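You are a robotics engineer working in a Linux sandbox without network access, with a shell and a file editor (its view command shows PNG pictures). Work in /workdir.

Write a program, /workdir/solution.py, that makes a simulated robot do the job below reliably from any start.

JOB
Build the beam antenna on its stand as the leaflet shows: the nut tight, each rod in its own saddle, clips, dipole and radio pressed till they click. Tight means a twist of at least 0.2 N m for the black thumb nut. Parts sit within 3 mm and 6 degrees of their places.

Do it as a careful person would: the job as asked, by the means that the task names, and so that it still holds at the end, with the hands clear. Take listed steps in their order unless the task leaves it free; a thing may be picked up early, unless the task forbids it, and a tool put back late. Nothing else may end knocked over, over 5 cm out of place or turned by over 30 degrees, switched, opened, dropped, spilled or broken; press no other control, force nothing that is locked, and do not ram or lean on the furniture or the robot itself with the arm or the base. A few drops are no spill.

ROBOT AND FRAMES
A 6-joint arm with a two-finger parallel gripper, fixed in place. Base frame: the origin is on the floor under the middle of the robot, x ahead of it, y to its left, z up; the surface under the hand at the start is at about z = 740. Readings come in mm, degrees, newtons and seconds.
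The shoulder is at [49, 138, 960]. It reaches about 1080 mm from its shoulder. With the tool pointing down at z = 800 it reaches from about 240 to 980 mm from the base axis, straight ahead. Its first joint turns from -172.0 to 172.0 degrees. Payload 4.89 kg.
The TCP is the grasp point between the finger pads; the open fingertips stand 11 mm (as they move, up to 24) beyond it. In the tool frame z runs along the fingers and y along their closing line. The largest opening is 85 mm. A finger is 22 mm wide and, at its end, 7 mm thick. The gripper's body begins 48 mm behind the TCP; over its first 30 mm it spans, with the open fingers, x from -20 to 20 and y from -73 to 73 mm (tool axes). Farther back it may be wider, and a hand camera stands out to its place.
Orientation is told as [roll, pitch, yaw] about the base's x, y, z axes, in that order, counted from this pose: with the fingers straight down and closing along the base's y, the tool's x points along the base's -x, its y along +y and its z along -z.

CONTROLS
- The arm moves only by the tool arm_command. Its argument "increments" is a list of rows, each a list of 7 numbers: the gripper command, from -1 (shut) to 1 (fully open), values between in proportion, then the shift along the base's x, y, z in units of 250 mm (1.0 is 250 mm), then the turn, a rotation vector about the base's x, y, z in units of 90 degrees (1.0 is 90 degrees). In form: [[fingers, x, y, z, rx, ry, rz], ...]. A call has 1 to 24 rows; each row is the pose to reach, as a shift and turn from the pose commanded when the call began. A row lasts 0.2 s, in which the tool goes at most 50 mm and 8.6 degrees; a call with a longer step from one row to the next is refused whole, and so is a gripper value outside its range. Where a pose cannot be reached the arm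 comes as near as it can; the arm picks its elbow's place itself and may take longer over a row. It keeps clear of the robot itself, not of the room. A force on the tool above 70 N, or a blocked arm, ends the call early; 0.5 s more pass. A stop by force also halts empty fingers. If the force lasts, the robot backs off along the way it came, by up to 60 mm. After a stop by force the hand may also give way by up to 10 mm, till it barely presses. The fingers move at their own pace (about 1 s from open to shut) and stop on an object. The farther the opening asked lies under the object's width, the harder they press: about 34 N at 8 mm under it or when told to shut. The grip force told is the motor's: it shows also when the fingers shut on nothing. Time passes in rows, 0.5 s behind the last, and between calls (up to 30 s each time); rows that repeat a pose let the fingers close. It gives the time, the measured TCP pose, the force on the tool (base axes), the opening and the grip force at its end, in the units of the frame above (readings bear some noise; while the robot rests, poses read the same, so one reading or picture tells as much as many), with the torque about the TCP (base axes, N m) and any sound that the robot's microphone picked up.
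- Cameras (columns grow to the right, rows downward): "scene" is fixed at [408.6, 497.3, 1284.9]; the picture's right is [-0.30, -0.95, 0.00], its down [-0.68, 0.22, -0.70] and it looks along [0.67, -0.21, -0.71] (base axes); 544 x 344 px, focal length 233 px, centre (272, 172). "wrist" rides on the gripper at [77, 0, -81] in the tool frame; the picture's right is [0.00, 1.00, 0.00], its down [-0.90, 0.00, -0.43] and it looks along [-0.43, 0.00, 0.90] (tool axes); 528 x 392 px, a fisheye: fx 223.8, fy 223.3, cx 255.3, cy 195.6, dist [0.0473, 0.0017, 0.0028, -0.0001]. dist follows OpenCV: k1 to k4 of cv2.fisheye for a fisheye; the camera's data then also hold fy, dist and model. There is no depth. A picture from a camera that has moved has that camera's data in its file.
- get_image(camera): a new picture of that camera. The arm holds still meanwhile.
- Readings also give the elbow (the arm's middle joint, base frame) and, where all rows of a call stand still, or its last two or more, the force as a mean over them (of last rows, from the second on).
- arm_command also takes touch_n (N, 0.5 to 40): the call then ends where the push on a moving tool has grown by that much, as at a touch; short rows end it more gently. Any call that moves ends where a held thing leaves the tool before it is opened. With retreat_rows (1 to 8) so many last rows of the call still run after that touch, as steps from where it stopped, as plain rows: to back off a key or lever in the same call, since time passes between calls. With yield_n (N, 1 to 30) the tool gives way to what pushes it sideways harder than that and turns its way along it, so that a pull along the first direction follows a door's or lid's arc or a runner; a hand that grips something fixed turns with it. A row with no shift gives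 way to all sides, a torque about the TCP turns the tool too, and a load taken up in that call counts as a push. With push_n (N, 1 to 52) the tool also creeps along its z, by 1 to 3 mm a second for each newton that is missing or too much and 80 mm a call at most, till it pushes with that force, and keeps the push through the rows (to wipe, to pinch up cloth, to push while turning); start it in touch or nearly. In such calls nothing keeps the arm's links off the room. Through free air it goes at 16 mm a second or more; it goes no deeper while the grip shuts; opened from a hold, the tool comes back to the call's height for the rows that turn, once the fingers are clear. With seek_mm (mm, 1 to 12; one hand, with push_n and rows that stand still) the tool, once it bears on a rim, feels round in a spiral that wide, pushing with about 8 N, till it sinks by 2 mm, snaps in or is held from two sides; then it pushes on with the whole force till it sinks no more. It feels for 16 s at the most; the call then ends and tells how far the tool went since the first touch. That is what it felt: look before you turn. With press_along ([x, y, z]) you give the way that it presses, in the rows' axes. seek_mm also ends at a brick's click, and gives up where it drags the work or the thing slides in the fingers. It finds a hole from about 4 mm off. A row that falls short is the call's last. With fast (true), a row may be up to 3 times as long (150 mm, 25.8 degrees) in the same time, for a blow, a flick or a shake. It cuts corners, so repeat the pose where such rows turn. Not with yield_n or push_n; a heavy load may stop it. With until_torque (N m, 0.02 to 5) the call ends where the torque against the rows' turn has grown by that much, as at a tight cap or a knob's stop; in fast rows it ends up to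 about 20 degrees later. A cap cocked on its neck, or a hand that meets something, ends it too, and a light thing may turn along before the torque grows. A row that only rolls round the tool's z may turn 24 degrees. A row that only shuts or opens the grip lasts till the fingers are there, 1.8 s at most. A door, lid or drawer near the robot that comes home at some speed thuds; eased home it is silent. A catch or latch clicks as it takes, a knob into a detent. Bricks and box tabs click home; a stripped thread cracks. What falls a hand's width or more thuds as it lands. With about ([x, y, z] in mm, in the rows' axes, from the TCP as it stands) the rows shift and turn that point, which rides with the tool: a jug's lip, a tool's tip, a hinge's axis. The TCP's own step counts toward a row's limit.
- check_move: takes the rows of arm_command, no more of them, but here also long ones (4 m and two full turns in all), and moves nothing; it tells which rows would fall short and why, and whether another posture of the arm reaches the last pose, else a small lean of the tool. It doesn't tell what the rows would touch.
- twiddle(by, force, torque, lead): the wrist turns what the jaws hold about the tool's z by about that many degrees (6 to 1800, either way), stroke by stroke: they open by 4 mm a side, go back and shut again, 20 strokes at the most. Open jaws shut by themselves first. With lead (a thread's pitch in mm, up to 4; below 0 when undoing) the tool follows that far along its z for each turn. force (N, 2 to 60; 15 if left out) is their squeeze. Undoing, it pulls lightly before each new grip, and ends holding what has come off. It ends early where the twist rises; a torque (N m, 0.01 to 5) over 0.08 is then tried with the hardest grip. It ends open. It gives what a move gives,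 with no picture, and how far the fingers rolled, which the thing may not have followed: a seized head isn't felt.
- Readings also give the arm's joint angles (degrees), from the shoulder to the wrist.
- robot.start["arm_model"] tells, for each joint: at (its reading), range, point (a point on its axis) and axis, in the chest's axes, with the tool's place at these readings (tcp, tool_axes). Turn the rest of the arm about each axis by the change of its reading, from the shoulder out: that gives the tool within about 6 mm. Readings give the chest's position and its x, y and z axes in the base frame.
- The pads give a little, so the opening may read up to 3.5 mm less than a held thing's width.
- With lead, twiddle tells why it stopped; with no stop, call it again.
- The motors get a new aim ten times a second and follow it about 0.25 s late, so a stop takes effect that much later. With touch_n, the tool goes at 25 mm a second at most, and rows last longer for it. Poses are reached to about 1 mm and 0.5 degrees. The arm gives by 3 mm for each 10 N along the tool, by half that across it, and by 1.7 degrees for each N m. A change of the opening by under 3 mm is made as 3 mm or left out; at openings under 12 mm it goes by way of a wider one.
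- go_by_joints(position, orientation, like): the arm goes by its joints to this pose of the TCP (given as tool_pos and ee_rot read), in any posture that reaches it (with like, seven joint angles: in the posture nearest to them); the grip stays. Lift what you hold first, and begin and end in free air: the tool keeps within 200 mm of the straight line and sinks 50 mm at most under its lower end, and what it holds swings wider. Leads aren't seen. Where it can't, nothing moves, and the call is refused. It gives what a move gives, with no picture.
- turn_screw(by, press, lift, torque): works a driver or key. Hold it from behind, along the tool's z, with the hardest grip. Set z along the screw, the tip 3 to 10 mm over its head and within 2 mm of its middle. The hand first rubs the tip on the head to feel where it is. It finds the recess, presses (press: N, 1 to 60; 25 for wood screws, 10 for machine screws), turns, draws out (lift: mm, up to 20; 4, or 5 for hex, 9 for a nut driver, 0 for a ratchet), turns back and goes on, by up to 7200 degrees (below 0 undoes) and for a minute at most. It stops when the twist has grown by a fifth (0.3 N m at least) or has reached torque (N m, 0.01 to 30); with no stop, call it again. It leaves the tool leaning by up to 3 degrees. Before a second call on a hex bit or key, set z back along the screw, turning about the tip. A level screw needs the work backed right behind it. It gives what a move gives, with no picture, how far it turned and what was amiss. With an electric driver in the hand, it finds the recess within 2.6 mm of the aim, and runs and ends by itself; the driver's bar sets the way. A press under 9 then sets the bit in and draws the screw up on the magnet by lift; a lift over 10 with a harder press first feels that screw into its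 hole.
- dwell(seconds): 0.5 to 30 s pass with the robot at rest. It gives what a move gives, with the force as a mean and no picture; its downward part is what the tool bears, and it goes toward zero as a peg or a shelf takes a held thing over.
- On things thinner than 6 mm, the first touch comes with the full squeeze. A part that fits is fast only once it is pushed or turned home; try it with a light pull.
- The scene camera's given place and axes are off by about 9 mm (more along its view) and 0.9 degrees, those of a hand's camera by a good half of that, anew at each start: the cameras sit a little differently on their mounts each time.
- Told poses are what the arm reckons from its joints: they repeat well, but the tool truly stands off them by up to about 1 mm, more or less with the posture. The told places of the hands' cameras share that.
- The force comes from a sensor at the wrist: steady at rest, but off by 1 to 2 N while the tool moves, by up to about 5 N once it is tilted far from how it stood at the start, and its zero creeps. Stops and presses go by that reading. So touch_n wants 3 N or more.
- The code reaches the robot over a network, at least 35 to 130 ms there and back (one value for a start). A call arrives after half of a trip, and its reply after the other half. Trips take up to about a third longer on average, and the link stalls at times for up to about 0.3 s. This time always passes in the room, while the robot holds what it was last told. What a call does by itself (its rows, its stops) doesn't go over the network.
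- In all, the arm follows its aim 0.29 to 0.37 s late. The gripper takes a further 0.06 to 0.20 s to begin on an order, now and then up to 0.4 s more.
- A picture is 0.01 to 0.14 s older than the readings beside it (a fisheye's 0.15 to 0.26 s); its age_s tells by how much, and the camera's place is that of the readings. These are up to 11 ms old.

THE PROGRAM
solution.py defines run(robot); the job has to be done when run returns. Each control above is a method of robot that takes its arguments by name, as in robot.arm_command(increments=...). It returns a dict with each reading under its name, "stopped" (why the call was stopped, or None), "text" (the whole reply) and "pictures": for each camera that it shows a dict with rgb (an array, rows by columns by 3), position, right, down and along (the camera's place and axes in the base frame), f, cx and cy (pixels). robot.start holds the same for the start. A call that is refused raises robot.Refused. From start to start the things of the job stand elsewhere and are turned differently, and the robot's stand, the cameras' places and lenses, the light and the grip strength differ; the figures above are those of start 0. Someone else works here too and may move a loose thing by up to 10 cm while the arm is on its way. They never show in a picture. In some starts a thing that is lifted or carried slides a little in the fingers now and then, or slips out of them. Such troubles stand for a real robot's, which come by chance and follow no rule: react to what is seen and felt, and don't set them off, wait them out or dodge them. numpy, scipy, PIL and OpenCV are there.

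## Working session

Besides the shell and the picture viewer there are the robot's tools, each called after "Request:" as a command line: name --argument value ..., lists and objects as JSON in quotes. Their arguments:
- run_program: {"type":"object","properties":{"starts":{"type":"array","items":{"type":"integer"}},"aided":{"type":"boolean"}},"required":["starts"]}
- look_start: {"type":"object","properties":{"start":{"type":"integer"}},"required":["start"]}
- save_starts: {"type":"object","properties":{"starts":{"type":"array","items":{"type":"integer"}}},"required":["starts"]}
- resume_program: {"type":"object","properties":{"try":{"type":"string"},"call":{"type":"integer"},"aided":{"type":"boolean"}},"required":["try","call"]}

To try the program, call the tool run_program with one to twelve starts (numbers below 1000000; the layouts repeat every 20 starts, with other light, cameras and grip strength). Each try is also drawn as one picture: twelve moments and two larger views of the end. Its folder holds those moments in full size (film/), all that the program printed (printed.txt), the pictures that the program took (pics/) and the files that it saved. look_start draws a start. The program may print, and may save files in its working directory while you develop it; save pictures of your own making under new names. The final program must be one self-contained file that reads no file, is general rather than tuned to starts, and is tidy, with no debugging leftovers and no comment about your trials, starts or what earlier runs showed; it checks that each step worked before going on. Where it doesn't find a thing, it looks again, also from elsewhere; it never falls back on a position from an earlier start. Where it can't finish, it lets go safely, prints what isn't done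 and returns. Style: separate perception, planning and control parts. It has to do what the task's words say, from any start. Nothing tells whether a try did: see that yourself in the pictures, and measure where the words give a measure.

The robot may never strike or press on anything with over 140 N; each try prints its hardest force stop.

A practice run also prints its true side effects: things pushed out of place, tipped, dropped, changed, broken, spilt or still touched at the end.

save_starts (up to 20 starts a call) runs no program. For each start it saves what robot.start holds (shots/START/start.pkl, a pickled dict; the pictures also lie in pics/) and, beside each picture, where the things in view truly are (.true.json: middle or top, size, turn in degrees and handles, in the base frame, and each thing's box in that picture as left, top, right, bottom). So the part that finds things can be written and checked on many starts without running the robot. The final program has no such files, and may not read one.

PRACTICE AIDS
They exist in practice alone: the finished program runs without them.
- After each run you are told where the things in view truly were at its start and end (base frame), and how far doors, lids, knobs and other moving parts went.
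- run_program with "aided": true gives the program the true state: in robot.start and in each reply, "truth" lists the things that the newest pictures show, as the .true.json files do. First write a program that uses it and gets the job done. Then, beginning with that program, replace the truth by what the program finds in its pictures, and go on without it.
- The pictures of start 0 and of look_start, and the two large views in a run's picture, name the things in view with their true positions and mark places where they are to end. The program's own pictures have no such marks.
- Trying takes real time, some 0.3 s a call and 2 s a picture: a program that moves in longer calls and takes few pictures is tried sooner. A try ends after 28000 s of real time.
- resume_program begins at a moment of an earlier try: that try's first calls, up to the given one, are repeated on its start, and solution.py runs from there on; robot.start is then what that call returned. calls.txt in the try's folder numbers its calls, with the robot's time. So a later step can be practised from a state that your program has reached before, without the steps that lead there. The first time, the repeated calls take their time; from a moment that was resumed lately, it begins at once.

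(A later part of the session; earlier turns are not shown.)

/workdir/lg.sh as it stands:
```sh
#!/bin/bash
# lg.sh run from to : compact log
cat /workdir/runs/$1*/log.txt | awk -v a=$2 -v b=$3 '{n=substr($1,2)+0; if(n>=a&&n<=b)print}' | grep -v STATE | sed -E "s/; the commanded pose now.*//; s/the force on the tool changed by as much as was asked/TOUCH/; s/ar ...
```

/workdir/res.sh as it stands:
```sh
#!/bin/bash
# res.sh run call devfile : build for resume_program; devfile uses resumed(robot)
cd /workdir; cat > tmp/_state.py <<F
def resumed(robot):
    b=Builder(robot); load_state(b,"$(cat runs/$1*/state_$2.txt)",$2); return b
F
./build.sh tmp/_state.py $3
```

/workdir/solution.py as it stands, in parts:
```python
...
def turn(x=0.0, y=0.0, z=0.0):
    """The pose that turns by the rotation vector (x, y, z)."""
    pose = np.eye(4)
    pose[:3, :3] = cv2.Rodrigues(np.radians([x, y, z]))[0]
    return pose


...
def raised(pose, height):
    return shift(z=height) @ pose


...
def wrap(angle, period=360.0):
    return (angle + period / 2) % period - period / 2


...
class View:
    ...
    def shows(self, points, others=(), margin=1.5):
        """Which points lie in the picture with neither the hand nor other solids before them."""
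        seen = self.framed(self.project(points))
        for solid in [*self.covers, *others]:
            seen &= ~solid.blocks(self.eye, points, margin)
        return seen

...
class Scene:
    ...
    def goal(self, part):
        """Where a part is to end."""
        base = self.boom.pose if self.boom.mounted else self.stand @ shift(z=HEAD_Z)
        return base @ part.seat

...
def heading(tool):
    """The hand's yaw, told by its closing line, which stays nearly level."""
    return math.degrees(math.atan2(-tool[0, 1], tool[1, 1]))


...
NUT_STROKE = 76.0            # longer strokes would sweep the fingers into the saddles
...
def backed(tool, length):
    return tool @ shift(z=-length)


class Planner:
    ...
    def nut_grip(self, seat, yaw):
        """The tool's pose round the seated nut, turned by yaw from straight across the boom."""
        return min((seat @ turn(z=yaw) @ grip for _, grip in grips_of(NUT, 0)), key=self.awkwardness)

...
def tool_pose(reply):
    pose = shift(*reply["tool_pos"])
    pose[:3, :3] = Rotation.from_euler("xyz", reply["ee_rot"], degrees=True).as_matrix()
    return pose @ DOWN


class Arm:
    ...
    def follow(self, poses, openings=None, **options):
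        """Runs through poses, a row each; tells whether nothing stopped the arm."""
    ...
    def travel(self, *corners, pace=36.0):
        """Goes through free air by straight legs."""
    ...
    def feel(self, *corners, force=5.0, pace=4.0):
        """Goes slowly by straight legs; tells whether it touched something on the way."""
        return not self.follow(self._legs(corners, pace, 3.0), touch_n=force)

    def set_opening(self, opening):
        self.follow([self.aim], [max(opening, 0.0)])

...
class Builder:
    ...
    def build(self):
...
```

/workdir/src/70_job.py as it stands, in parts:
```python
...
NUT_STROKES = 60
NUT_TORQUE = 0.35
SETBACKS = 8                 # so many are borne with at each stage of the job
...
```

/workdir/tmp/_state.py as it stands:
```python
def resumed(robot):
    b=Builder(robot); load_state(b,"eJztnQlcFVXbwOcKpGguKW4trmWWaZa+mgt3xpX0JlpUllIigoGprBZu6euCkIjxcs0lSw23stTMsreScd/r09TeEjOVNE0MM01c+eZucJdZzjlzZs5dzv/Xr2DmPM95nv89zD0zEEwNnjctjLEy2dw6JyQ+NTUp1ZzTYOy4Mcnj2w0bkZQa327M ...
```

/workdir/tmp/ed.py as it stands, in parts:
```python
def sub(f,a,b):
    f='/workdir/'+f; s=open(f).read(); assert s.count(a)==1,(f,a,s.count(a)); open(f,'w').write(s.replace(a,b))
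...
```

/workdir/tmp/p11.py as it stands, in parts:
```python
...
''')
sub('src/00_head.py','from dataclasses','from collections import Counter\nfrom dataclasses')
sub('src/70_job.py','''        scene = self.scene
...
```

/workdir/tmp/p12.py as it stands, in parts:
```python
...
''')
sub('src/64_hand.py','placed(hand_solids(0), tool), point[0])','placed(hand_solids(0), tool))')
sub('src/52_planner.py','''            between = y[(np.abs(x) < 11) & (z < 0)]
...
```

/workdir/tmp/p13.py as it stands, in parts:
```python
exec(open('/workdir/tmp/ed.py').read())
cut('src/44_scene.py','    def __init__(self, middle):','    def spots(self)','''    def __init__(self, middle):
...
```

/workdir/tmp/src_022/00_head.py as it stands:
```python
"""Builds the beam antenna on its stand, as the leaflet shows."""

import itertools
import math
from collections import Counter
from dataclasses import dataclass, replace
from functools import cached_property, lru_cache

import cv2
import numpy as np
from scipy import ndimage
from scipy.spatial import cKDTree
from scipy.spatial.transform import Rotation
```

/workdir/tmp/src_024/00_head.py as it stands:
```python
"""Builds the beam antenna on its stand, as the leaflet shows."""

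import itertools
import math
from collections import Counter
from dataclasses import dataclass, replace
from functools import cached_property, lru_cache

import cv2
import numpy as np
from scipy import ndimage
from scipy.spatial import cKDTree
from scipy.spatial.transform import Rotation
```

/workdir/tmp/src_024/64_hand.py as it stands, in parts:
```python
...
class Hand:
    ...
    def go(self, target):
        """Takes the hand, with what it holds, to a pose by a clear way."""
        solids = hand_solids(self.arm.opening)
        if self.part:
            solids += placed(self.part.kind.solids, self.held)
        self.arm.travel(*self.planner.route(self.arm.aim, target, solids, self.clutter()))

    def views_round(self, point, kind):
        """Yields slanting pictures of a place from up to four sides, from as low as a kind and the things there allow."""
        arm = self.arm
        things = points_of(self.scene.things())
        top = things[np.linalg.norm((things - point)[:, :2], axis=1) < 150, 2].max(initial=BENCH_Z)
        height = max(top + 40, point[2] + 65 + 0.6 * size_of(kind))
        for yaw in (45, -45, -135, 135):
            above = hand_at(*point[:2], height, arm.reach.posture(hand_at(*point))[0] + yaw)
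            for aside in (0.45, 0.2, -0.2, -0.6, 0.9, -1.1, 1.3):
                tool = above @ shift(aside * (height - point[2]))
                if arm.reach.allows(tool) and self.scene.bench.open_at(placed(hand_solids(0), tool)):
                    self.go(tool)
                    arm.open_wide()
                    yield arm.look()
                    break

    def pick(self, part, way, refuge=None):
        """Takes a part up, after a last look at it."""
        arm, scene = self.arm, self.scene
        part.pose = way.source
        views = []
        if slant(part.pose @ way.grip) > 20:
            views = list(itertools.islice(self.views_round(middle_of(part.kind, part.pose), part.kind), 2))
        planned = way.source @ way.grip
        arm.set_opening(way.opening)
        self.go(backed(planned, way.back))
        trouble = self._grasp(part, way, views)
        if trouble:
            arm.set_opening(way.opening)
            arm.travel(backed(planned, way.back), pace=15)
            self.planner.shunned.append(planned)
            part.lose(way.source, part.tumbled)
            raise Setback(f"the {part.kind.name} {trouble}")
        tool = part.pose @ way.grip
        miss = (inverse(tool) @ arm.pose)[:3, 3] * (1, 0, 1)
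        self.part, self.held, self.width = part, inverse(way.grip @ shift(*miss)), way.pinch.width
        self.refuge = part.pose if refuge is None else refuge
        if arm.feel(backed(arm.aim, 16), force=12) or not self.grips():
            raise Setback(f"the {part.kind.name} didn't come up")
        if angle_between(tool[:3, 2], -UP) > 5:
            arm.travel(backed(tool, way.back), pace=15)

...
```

```bash
cd /workdir; python3 - <<'E'
exec(open('tmp/ed.py').read())
sub('src/64_hand.py','''        arm, scene = self.arm, self.scene
        part.pose = way.source''','''        arm = self.arm
        part.pose = way.source''')
sub('src/64_hand.py','"""Yields slanting pictures of a place from up to four sides, from as low as a kind and the things there allow."""','"""Yields slanting pictures of a place from up to four sides, from as low as the things there allow."""')
sub('src/00_head.py','''"""Builds the beam antenna on its stand, as the leaflet shows."""
''','''"""Builds the beam antenna on its stand, as the leaflet shows.

Perception fits the kit's shapes to the edges in the hand camera's pictures.
Planning chooses grips, paths and parking places that keep clear of all that was seen.
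Control takes the parts in the leaflet's order and checks each step by touch, sound and sight;
a part that was moved or has slipped out is sought again, and its step is repeated.
"""
''')
E
cat > build.sh <<'E'
#!/bin/bash
# build.sh [devfile...] : concatenates src into solution.py; dev files are appended
cd /workdir; python3 -c "
import glob
open('solution.py','w').write('\n\n\n'.join(open(f).read().strip('\n') for f in sorted(glob.glob('src/[0-9]*.py')))+'\n')"
if [ $# -gt 0 ]; then cat hooks.py "$@" >> solution.py; fi
python3 -c "import ast;ast.parse(open('solution.py').read())" && wc -l solution.py
E
cat > tmp/nutcheck.py <<'E'
def run(robot):
    b=resumed(robot); arm=b.arm; nut=b.scene.parts[1]; seat=b.scene.goal(nut)
    start=b.planner.nut_grip(seat,NUT_STROKE/2-10)
    arm.set_opening(34); b.hand.go(raised(start,22)); arm.feel(start); arm.set_opening(0.0)
    base=arm.aim; out=[]
    for a in (2,4,6,8,10,13,16,20,25,30):
        arm.follow([base@turn(z=a)]*3); r=robot.dwell(seconds=0.5)
        out.append('%d:%.1f:%.2f'%(a,wrap(heading(base)-heading(tool_pose(r))),r['torque'][2]))
    print(*out)
    arm.set_opening(34); arm.travel(backed(arm.aim,50))
E
grep -h "MOUNT red" runs/024_start13[57]/log.txt | cut -c1-40; n=$(grep "MOUNT red" runs/024_start135/log.txt | head -1 | sed -E 's/\[([0-9]+) .*/\1/'); ./res.sh 024_start135 $n tmp/nutcheck.py; echo $n
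```

```text
[152 v23 17s] MOUNT red rod [597.01  43.
[153 v23 16s] MOUNT red rod [591.99 -74.
2298 solution.py
152
```

Request:
resume_program --try "024_start135" --call 152 --aided true

```text
start 135: the program ran to its end; ended at 376 s after 26 calls; force stops 0; side effects: none; picture: runs/025_start135/film.png
truly, at the start (base frame, mm): antenna boom middle [774.0, 266.0, 755.0], turned -93.0 degrees; red antenna rod middle [597.0, 44.0, 759.0], turned -76.0 degrees; yellow antenna rod middle [572.0, 149.0, 759.0], turned -76.0 degrees; green antenna rod middle [606.0, 9.0, 759.0], turned -76.0 degrees; blue antenna rod middle [580.0, 114.0, 759.0], turned -76.0 degrees; purple antenna rod middle [589.0, 79.0, 759.0], turned -76.0 degrees; black thumb nut middle [650.0, -58.0, 747.0], turned -176.0 degrees; orange rod clip middle [642.0, 430.0, 747.0], turned -68.0 degrees; orange rod clip middle [566.0, 497.0, 747.0], turned -58.0 degrees; orange rod clip middle [567.0, 448.0, 747.0], turned -87.0 degrees; orange rod clip middle [603.0, 278.0, 747.0], turned -64.0 degrees; orange rod clip middle [550.0, 278.0, 747.0], turned -71.0 degrees; white dipole block middle [837.0, -68.0, 750.0], turned 5.0 degrees; teal link radio middle [725.0, 33.0, 773.0], turned -121.0 degrees; rod rest middle [589.0, 79.0, 750.0], turned -76.0 degrees
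truly, at the end (base frame, mm): antenna boom middle [670.0, 340.0, 809.0], turned -90.0 degrees; red antenna rod middle [597.0, 44.0, 759.0], turned -76.0 degrees; yellow antenna rod middle [572.0, 149.0, 759.0], turned -76.0 degrees; green antenna rod middle [606.0, 9.0, 759.0], turned -76.0 degrees; blue antenna rod middle [580.0, 114.0, 759.0], turned -76.0 degrees; purple antenna rod middle [589.0, 79.0, 759.0], turned -76.0 degrees; black thumb nut middle [670.0, 340.0, 816.0], turned 119.0 degrees; orange rod clip middle [530.0, 344.0, 747.0], turned 157.0 degrees; orange rod clip middle [546.0, 392.0, 747.0], turned 167.0 degrees; orange rod clip middle [567.0, 448.0, 747.0], turned -87.0 degrees; orange rod clip middle [530.0, 216.0, 747.0], turned 26.0 degrees; orange rod clip middle [550.0, 278.0, 747.0], turned -71.0 degrees; white dipole block middle [837.0, -68.0, 750.0], turned 5.0 degrees; teal link radio middle [725.0, 33.0, 773.0], turned -121.0 degrees; leaflet middle [967.0, 301.0, 873.0], turned -91.0 degrees; rod rest middle [589.0, 79.0, 750.0], turned -76.0 degrees
2:2.0:0.06 4:3.9:0.19 6:5.6:0.23 8:7.9:0.17 10:9.6:0.20 13:12.7:0.20 16:15.6:0.31 20:19.4:0.30 25:24.3:0.46 30:29.5:0.26
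```

```bash
cd /workdir; ./lg.sh 024_start135 138 152 220; cat > tmp/nutcheck.py <<'E'
def run(robot):
    b=resumed(robot); arm=b.arm; nut=b.scene.parts[1]; seat=b.scene.goal(nut)
    start=b.planner.nut_grip(seat,0)
    arm.set_opening(34); b.hand.go(raised(start,22)); arm.feel(start)
    def yaw():
        t=robot.get_image(camera='wrist').get('truth') or []
        return next((x['yaw'] for x in t if 'nut' in x['name']),None)
    z=[robot.dwell(seconds=0.5)['torque'][2] for _ in range(4)]; print('zero',z,yaw())
    arm.set_opening(0.0); print('grip',robot.dwell(seconds=0.5)['gripper_force'])
    base=arm.aim; out=[]
    for a in (-3,-6,-10,-15,-20,-26,-32,-28,-24,-20,-16,-12,-8,-4,0,4,8,12,16,20,25,30,35):
        arm.follow([base@turn(z=a)]); t0=arm.robot.r.dwell(seconds=0.5)
        r=robot.dwell(seconds=1.0)
        out.append('%d: hand %.1f T %.2f %.2f nut %s\n'%(a,wrap(heading(base)-heading(tool_pose(r))),t0['torque'][2],r['torque'][2],yaw()))
    print(*out)
    arm.set_opening(34); arm.travel(backed(arm.aim,50))
E
./res.sh 024_start135 152 tmp/nutcheck.py
```

```text
[138 v22] 7 [670.4 339.4 839.2 -51.9 0.4] F [0.5 0.7 0.2] T [-0.08 0.01 0.01] w 26.4 t 301.9
[139 v22] 4 {until_torque: 0.08} [669.9 339.6 839. -127.9 0.3] F [-0.3 -0.1 0.1] T [0.02 -0.01 0.07] w 26.0 t 303.4
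[140 v22] 7 [670. 339.9 839.2 -51.7 0.4] F [-0.1 0. 0.8] T [0.03 -0.06 0. ] w 27.6 t 306.7
[141 v22] 4 {until_torque: 0.08} [670.1 339.8 838.8 -127.8 0.4] F [-0.6 -0.4 3.3] T [0.09 -0.12 0.03] w 27.6 t 308.3
[142 v22] 7 [669.9 339.9 838.7 -51.8 0.4] F [0. -1.1 0.7] T [0.11 0.04 0.04] w 28.1 t 311.4
[143 v22] 4 {until_torque: 0.08} [670.3 339.9 838.5 -128. 0.22] F [0.4 2.3 0.3] T [0.05 -0.17 0.03] w 28.1 t 313.0
[144 v22] 7 [670.1 339.6 838.4 -51.6 0.22] F [0.5 -0.1 -0.1] T [0.05 0.02 0.02] w 26.4 t 315.9
[145 v22] 4 {until_torque: 0.08} [670.3 339.7 838.4 -127.8 0.1] F [-0.3 -0.6 0.1] T [0.09 -0.06 0.03] w 26.0 t 317.5
[146 v22] 7 [670.1 339.8 838.5 -51.8 0.2] F [0.2 -0.2 0.4] T [0. 0.03 0.03] w 27.6 t 320.8
[147 v22] 4 {until_torque: 0.08} [670.2 339.8 838.4 -99.6 0.2] F [0.9 -0.9 0.1] T [0.11 0.08 -0.01] w 26.4 t 322.3 stopped in row 4: the torque grew by the amount asked; the commanded pose is now the measured one
[148 v22] 6 [670.4 339.3 838.5 -51.7 0.3] F [2.6 1.4 -0.2] T [0. 0.04 0.03] w 26.0 t 325.2
[149 v22] twiddle 0 {by: 76.0, lead: 1.0, force: 25, torque: 0.35} [670.4 339.4 838.6 -64.5 0.22] F [0. -0.4 1. ] T [0.05 0. 0. ] w 39.2 t 338.5 fingers rolled: 1.0 strokes: 2 stopped: the twist at the wrist rose to the 
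[150 v22] 1 [670.3 339.4 838.6 -64.5 0.22] F [-0.2 -0.1 0.8] T [0.01 -0.02 0.01] w 34.0 t 339.6
[151 v22] 6 [669.9 339.4 888.5 -64.5 0.22] F [-0.1 -0.3 -0.9] T [0.05 -0.02 0. ] w 34.0 t 341.6
[152 v23] seated nut True [-0.38 0.04 -0.07 0. 0. 0. ] 0.94/64
[152 v23] boom now [670.49 339.75 794.95 -89.95 0. ] 0.92/151
[152 v23] MOUNT red rod [597.01 43.96 759.86 103.61 0. ]
[152 v23] way (0, 23.5, 0) 90 open 21.0 back 50.0 [619.85 49.49 780.11 13.61 0. ] > [693.86 489.77 835.9 0.05 0. ]
2304 solution.py
```

Request:
resume_program --try "024_start135" --call 152 --aided true

```text
start 135: the program ran to its end; ended at 451 s after 105 calls; force stops 0; side effects: none; picture: runs/026_start135/film.png
truly, at the start (base frame, mm): antenna boom middle [774.0, 266.0, 755.0], turned -93.0 degrees; red antenna rod middle [597.0, 44.0, 759.0], turned -76.0 degrees; yellow antenna rod middle [572.0, 149.0, 759.0], turned -76.0 degrees; green antenna rod middle [606.0, 9.0, 759.0], turned -76.0 degrees; blue antenna rod middle [580.0, 114.0, 759.0], turned -76.0 degrees; purple antenna rod middle [589.0, 79.0, 759.0], turned -76.0 degrees; black thumb nut middle [650.0, -58.0, 747.0], turned -176.0 degrees; orange rod clip middle [642.0, 430.0, 747.0], turned -68.0 degrees; orange rod clip middle [566.0, 497.0, 747.0], turned -58.0 degrees; orange rod clip middle [567.0, 448.0, 747.0], turned -87.0 degrees; orange rod clip middle [603.0, 278.0, 747.0], turned -64.0 degrees; orange rod clip middle [550.0, 278.0, 747.0], turned -71.0 degrees; white dipole block middle [837.0, -68.0, 750.0], turned 5.0 degrees; teal link radio middle [725.0, 33.0, 773.0], turned -121.0 degrees; rod rest middle [589.0, 79.0, 750.0], turned -76.0 degrees
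truly, at the end (base frame, mm): antenna boom middle [670.0, 340.0, 809.0], turned -90.0 degrees; red antenna rod middle [597.0, 44.0, 759.0], turned -76.0 degrees; yellow antenna rod middle [572.0, 149.0, 759.0], turned -76.0 degrees; green antenna rod middle [606.0, 9.0, 759.0], turned -76.0 degrees; blue antenna rod middle [580.0, 114.0, 759.0], turned -76.0 degrees; purple antenna rod middle [589.0, 79.0, 759.0], turned -76.0 degrees; black thumb nut middle [670.0, 340.0, 816.0], turned 125.0 degrees; orange rod clip middle [530.0, 344.0, 747.0], turned 157.0 degrees; orange rod clip middle [546.0, 392.0, 747.0], turned 167.0 degrees; orange rod clip middle [567.0, 448.0, 747.0], turned -87.0 degrees; orange rod clip middle [530.0, 216.0, 747.0], turned 26.0 degrees; orange rod clip middle [550.0, 278.0, 747.0], turned -71.0 degrees; white dipole block middle [837.0, -68.0, 750.0], turned 5.0 degrees; teal link radio middle [725.0, 33.0, 773.0], turned -121.0 degrees; leaflet middle [967.0, 301.0, 873.0], turned -91.0 degrees; rod rest middle [589.0, 79.0, 750.0], turned -76.0 degrees
zero [0.01, 0.02, 0.02, 0.02] 137.0
grip 33.5
-3: hand -2.7 T -0.12 -0.01 nut 140.0
 -6: hand -5.7 T -0.10 -0.04 nut 142.0
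 -10: hand -9.7 T -0.06 0.00 nut 146.0
 -15: hand -14.6 T -0.05 -0.03 nut 151.0
 -20: hand -19.6 T -0.03 -0.02 nut 156.0
 -26: hand -25.9 T -0.02 -0.02 nut 162.0
 -32: hand -31.8 T -0.01 -0.02 nut 168.0
 -28: hand -27.9 T 0.08 0.08 nut 165.0
 -24: hand -23.9 T 0.09 0.07 nut 160.0
 -20: hand -20.2 T 0.07 0.07 nut 157.0
 -16: hand -16.2 T 0.10 0.07 nut 153.0
 -12: hand -12.0 T 0.11 0.08 nut 149.0
 -8: hand -8.0 T 0.16 0.08 nut 145.0
 -4: hand -4.1 T 0.13 0.07 nut 141.0
 0: hand 0.0 T 0.10 0.08 nut 141.0
 4: hand 4.1 T 0.13 0.01 nut 140.0
 8: hand 8.2 T 0.04 0.03 nut 140.0
 12: hand 12.3 T -0.04 -0.06 nut 141.0
 16: hand 16.0 T 0.11 0.03 nut 140.0
 20: hand 20.0 T 0.10 0.13 nut 138.0
 25: hand 24.8 T 0.18 0.13 nut 134.0
 30: hand 29.9 T 0.34 0.24 nut 129.0
 35: hand 34.8 T 0.39 0.16 nut 125.0
```

```bash
cd /workdir; cat > tmp/nutcheck.py <<'E'
def run(robot):
    b=resumed(robot); arm=b.arm; nut=b.scene.parts[1]; seat=b.scene.goal(nut)
    def yaw():
        t=robot.get_image(camera='wrist').get('truth') or []
        return next((x['yaw'] for x in t if 'nut' in x['name']),None)
    start=b.planner.nut_grip(seat,0)
    arm.set_opening(34); b.hand.go(raised(start,22)); arm.feel(start)
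    for tq in (.12,.16,.2,.24,.28,.32,.36,.4,.45,.5,.6,.7,.8,1.0):
        y0=yaw(); want=(y0+22.5-heading(start))%45
        arm.set_opening(34)
        g=b.planner.nut_grip(seat,want); arm.travel(g); arm.set_opening(0.0); w=arm.opening
        base=arm.aim
        arm.follow([base@turn(z=a) for a in np.arange(1,21)*1.5],until_torque=tq)
        print(tq,'w',w,arm.opening,'hand %.1f'%wrap(heading(base)-heading(arm.pose)),'stop' if arm.stop else 'RAN','nut',y0,yaw(),arm.clicks)
    arm.set_opening(34); arm.travel(backed(arm.aim,50))
E
./res.sh 024_start135 152 tmp/nutcheck.py
```

```text
2303 solution.py
```

Request:
resume_program --try "024_start135" --call 152 --aided true

```text
start 135: the program ran to its end; ended at 460 s after 92 calls; force stops 0; side effects: none; picture: runs/027_start135/film.png
truly, at the start (base frame, mm): antenna boom middle [774.0, 266.0, 755.0], turned -93.0 degrees; red antenna rod middle [597.0, 44.0, 759.0], turned -76.0 degrees; yellow antenna rod middle [572.0, 149.0, 759.0], turned -76.0 degrees; green antenna rod middle [606.0, 9.0, 759.0], turned -76.0 degrees; blue antenna rod middle [580.0, 114.0, 759.0], turned -76.0 degrees; purple antenna rod middle [589.0, 79.0, 759.0], turned -76.0 degrees; black thumb nut middle [650.0, -58.0, 747.0], turned -176.0 degrees; orange rod clip middle [642.0, 430.0, 747.0], turned -68.0 degrees; orange rod clip middle [566.0, 497.0, 747.0], turned -58.0 degrees; orange rod clip middle [567.0, 448.0, 747.0], turned -87.0 degrees; orange rod clip middle [603.0, 278.0, 747.0], turned -64.0 degrees; orange rod clip middle [550.0, 278.0, 747.0], turned -71.0 degrees; white dipole block middle [837.0, -68.0, 750.0], turned 5.0 degrees; teal link radio middle [725.0, 33.0, 773.0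], turned -121.0 degrees; rod rest middle [589.0, 79.0, 750.0], turned -76.0 degrees
truly, at the end (base frame, mm): antenna boom middle [670.0, 340.0, 809.0], turned -90.0 degrees; red antenna rod middle [597.0, 44.0, 759.0], turned -76.0 degrees; yellow antenna rod middle [572.0, 149.0, 759.0], turned -76.0 degrees; green antenna rod middle [606.0, 9.0, 759.0], turned -76.0 degrees; blue antenna rod middle [580.0, 114.0, 759.0], turned -76.0 degrees; purple antenna rod middle [589.0, 79.0, 759.0], turned -76.0 degrees; black thumb nut middle [670.0, 340.0, 816.0], turned 117.0 degrees; orange rod clip middle [530.0, 344.0, 747.0], turned 157.0 degrees; orange rod clip middle [546.0, 392.0, 747.0], turned 167.0 degrees; orange rod clip middle [567.0, 448.0, 747.0], turned -87.0 degrees; orange rod clip middle [530.0, 216.0, 747.0], turned 26.0 degrees; orange rod clip middle [550.0, 278.0, 747.0], turned -71.0 degrees; white dipole block middle [837.0, -68.0, 750.0], turned 5.0 degrees; teal link radio middle [725.0, 33.0, 773.0], turned -121.0 degrees; leaflet middle [967.0, 301.0, 873.0], turned -91.0 degrees; rod rest middle [589.0, 79.0, 750.0], turned -76.0 degrees
0.12 w 26.0 26.0 hand 0.5 stop nut 137.0 137.0 0
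0.16 w 26.0 26.0 hand 0.9 stop nut 137.0 137.0 0
0.2 w 26.0 26.0 hand 1.1 stop nut 137.0 137.0 0
0.24 w 26.0 26.0 hand 0.5 stop nut 137.0 137.0 0
0.28 w 26.0 26.0 hand 0.7 stop nut 137.0 136.0 0
0.32 w 26.0 26.0 hand 0.7 stop nut 136.0 136.0 0
0.36 w 26.0 26.0 hand 1.7 stop nut 136.0 135.0 0
0.4 w 26.0 26.0 hand 1.9 stop nut 135.0 134.0 0
0.45 w 26.0 26.0 hand 2.2 stop nut 134.0 133.0 0
0.5 w 26.0 26.0 hand 3.4 stop nut 133.0 131.0 0
0.6 w 26.0 26.0 hand 10.0 stop nut 131.0 123.0 0
0.7 w 26.0 28.1 hand 29.1 RAN nut 123.0 120.0 0
0.8 w 26.0 28.1 hand 29.4 RAN nut 120.0 118.0 0
1.0 w 26.0 27.6 hand 29.4 RAN nut 118.0 117.0 0
```

```bash
cd /workdir; sed -i 's/^NUT_TORQUE = 0.35/NUT_TORQUE = 0.4/' src/70_job.py; ./build.sh; rm -rf tmp/src_028; cp -r src tmp/src_028; cp solution.py tmp/final_028.py; grep -c "hooks\|log(" solution.py
```

```text
2200 solution.py
1
```

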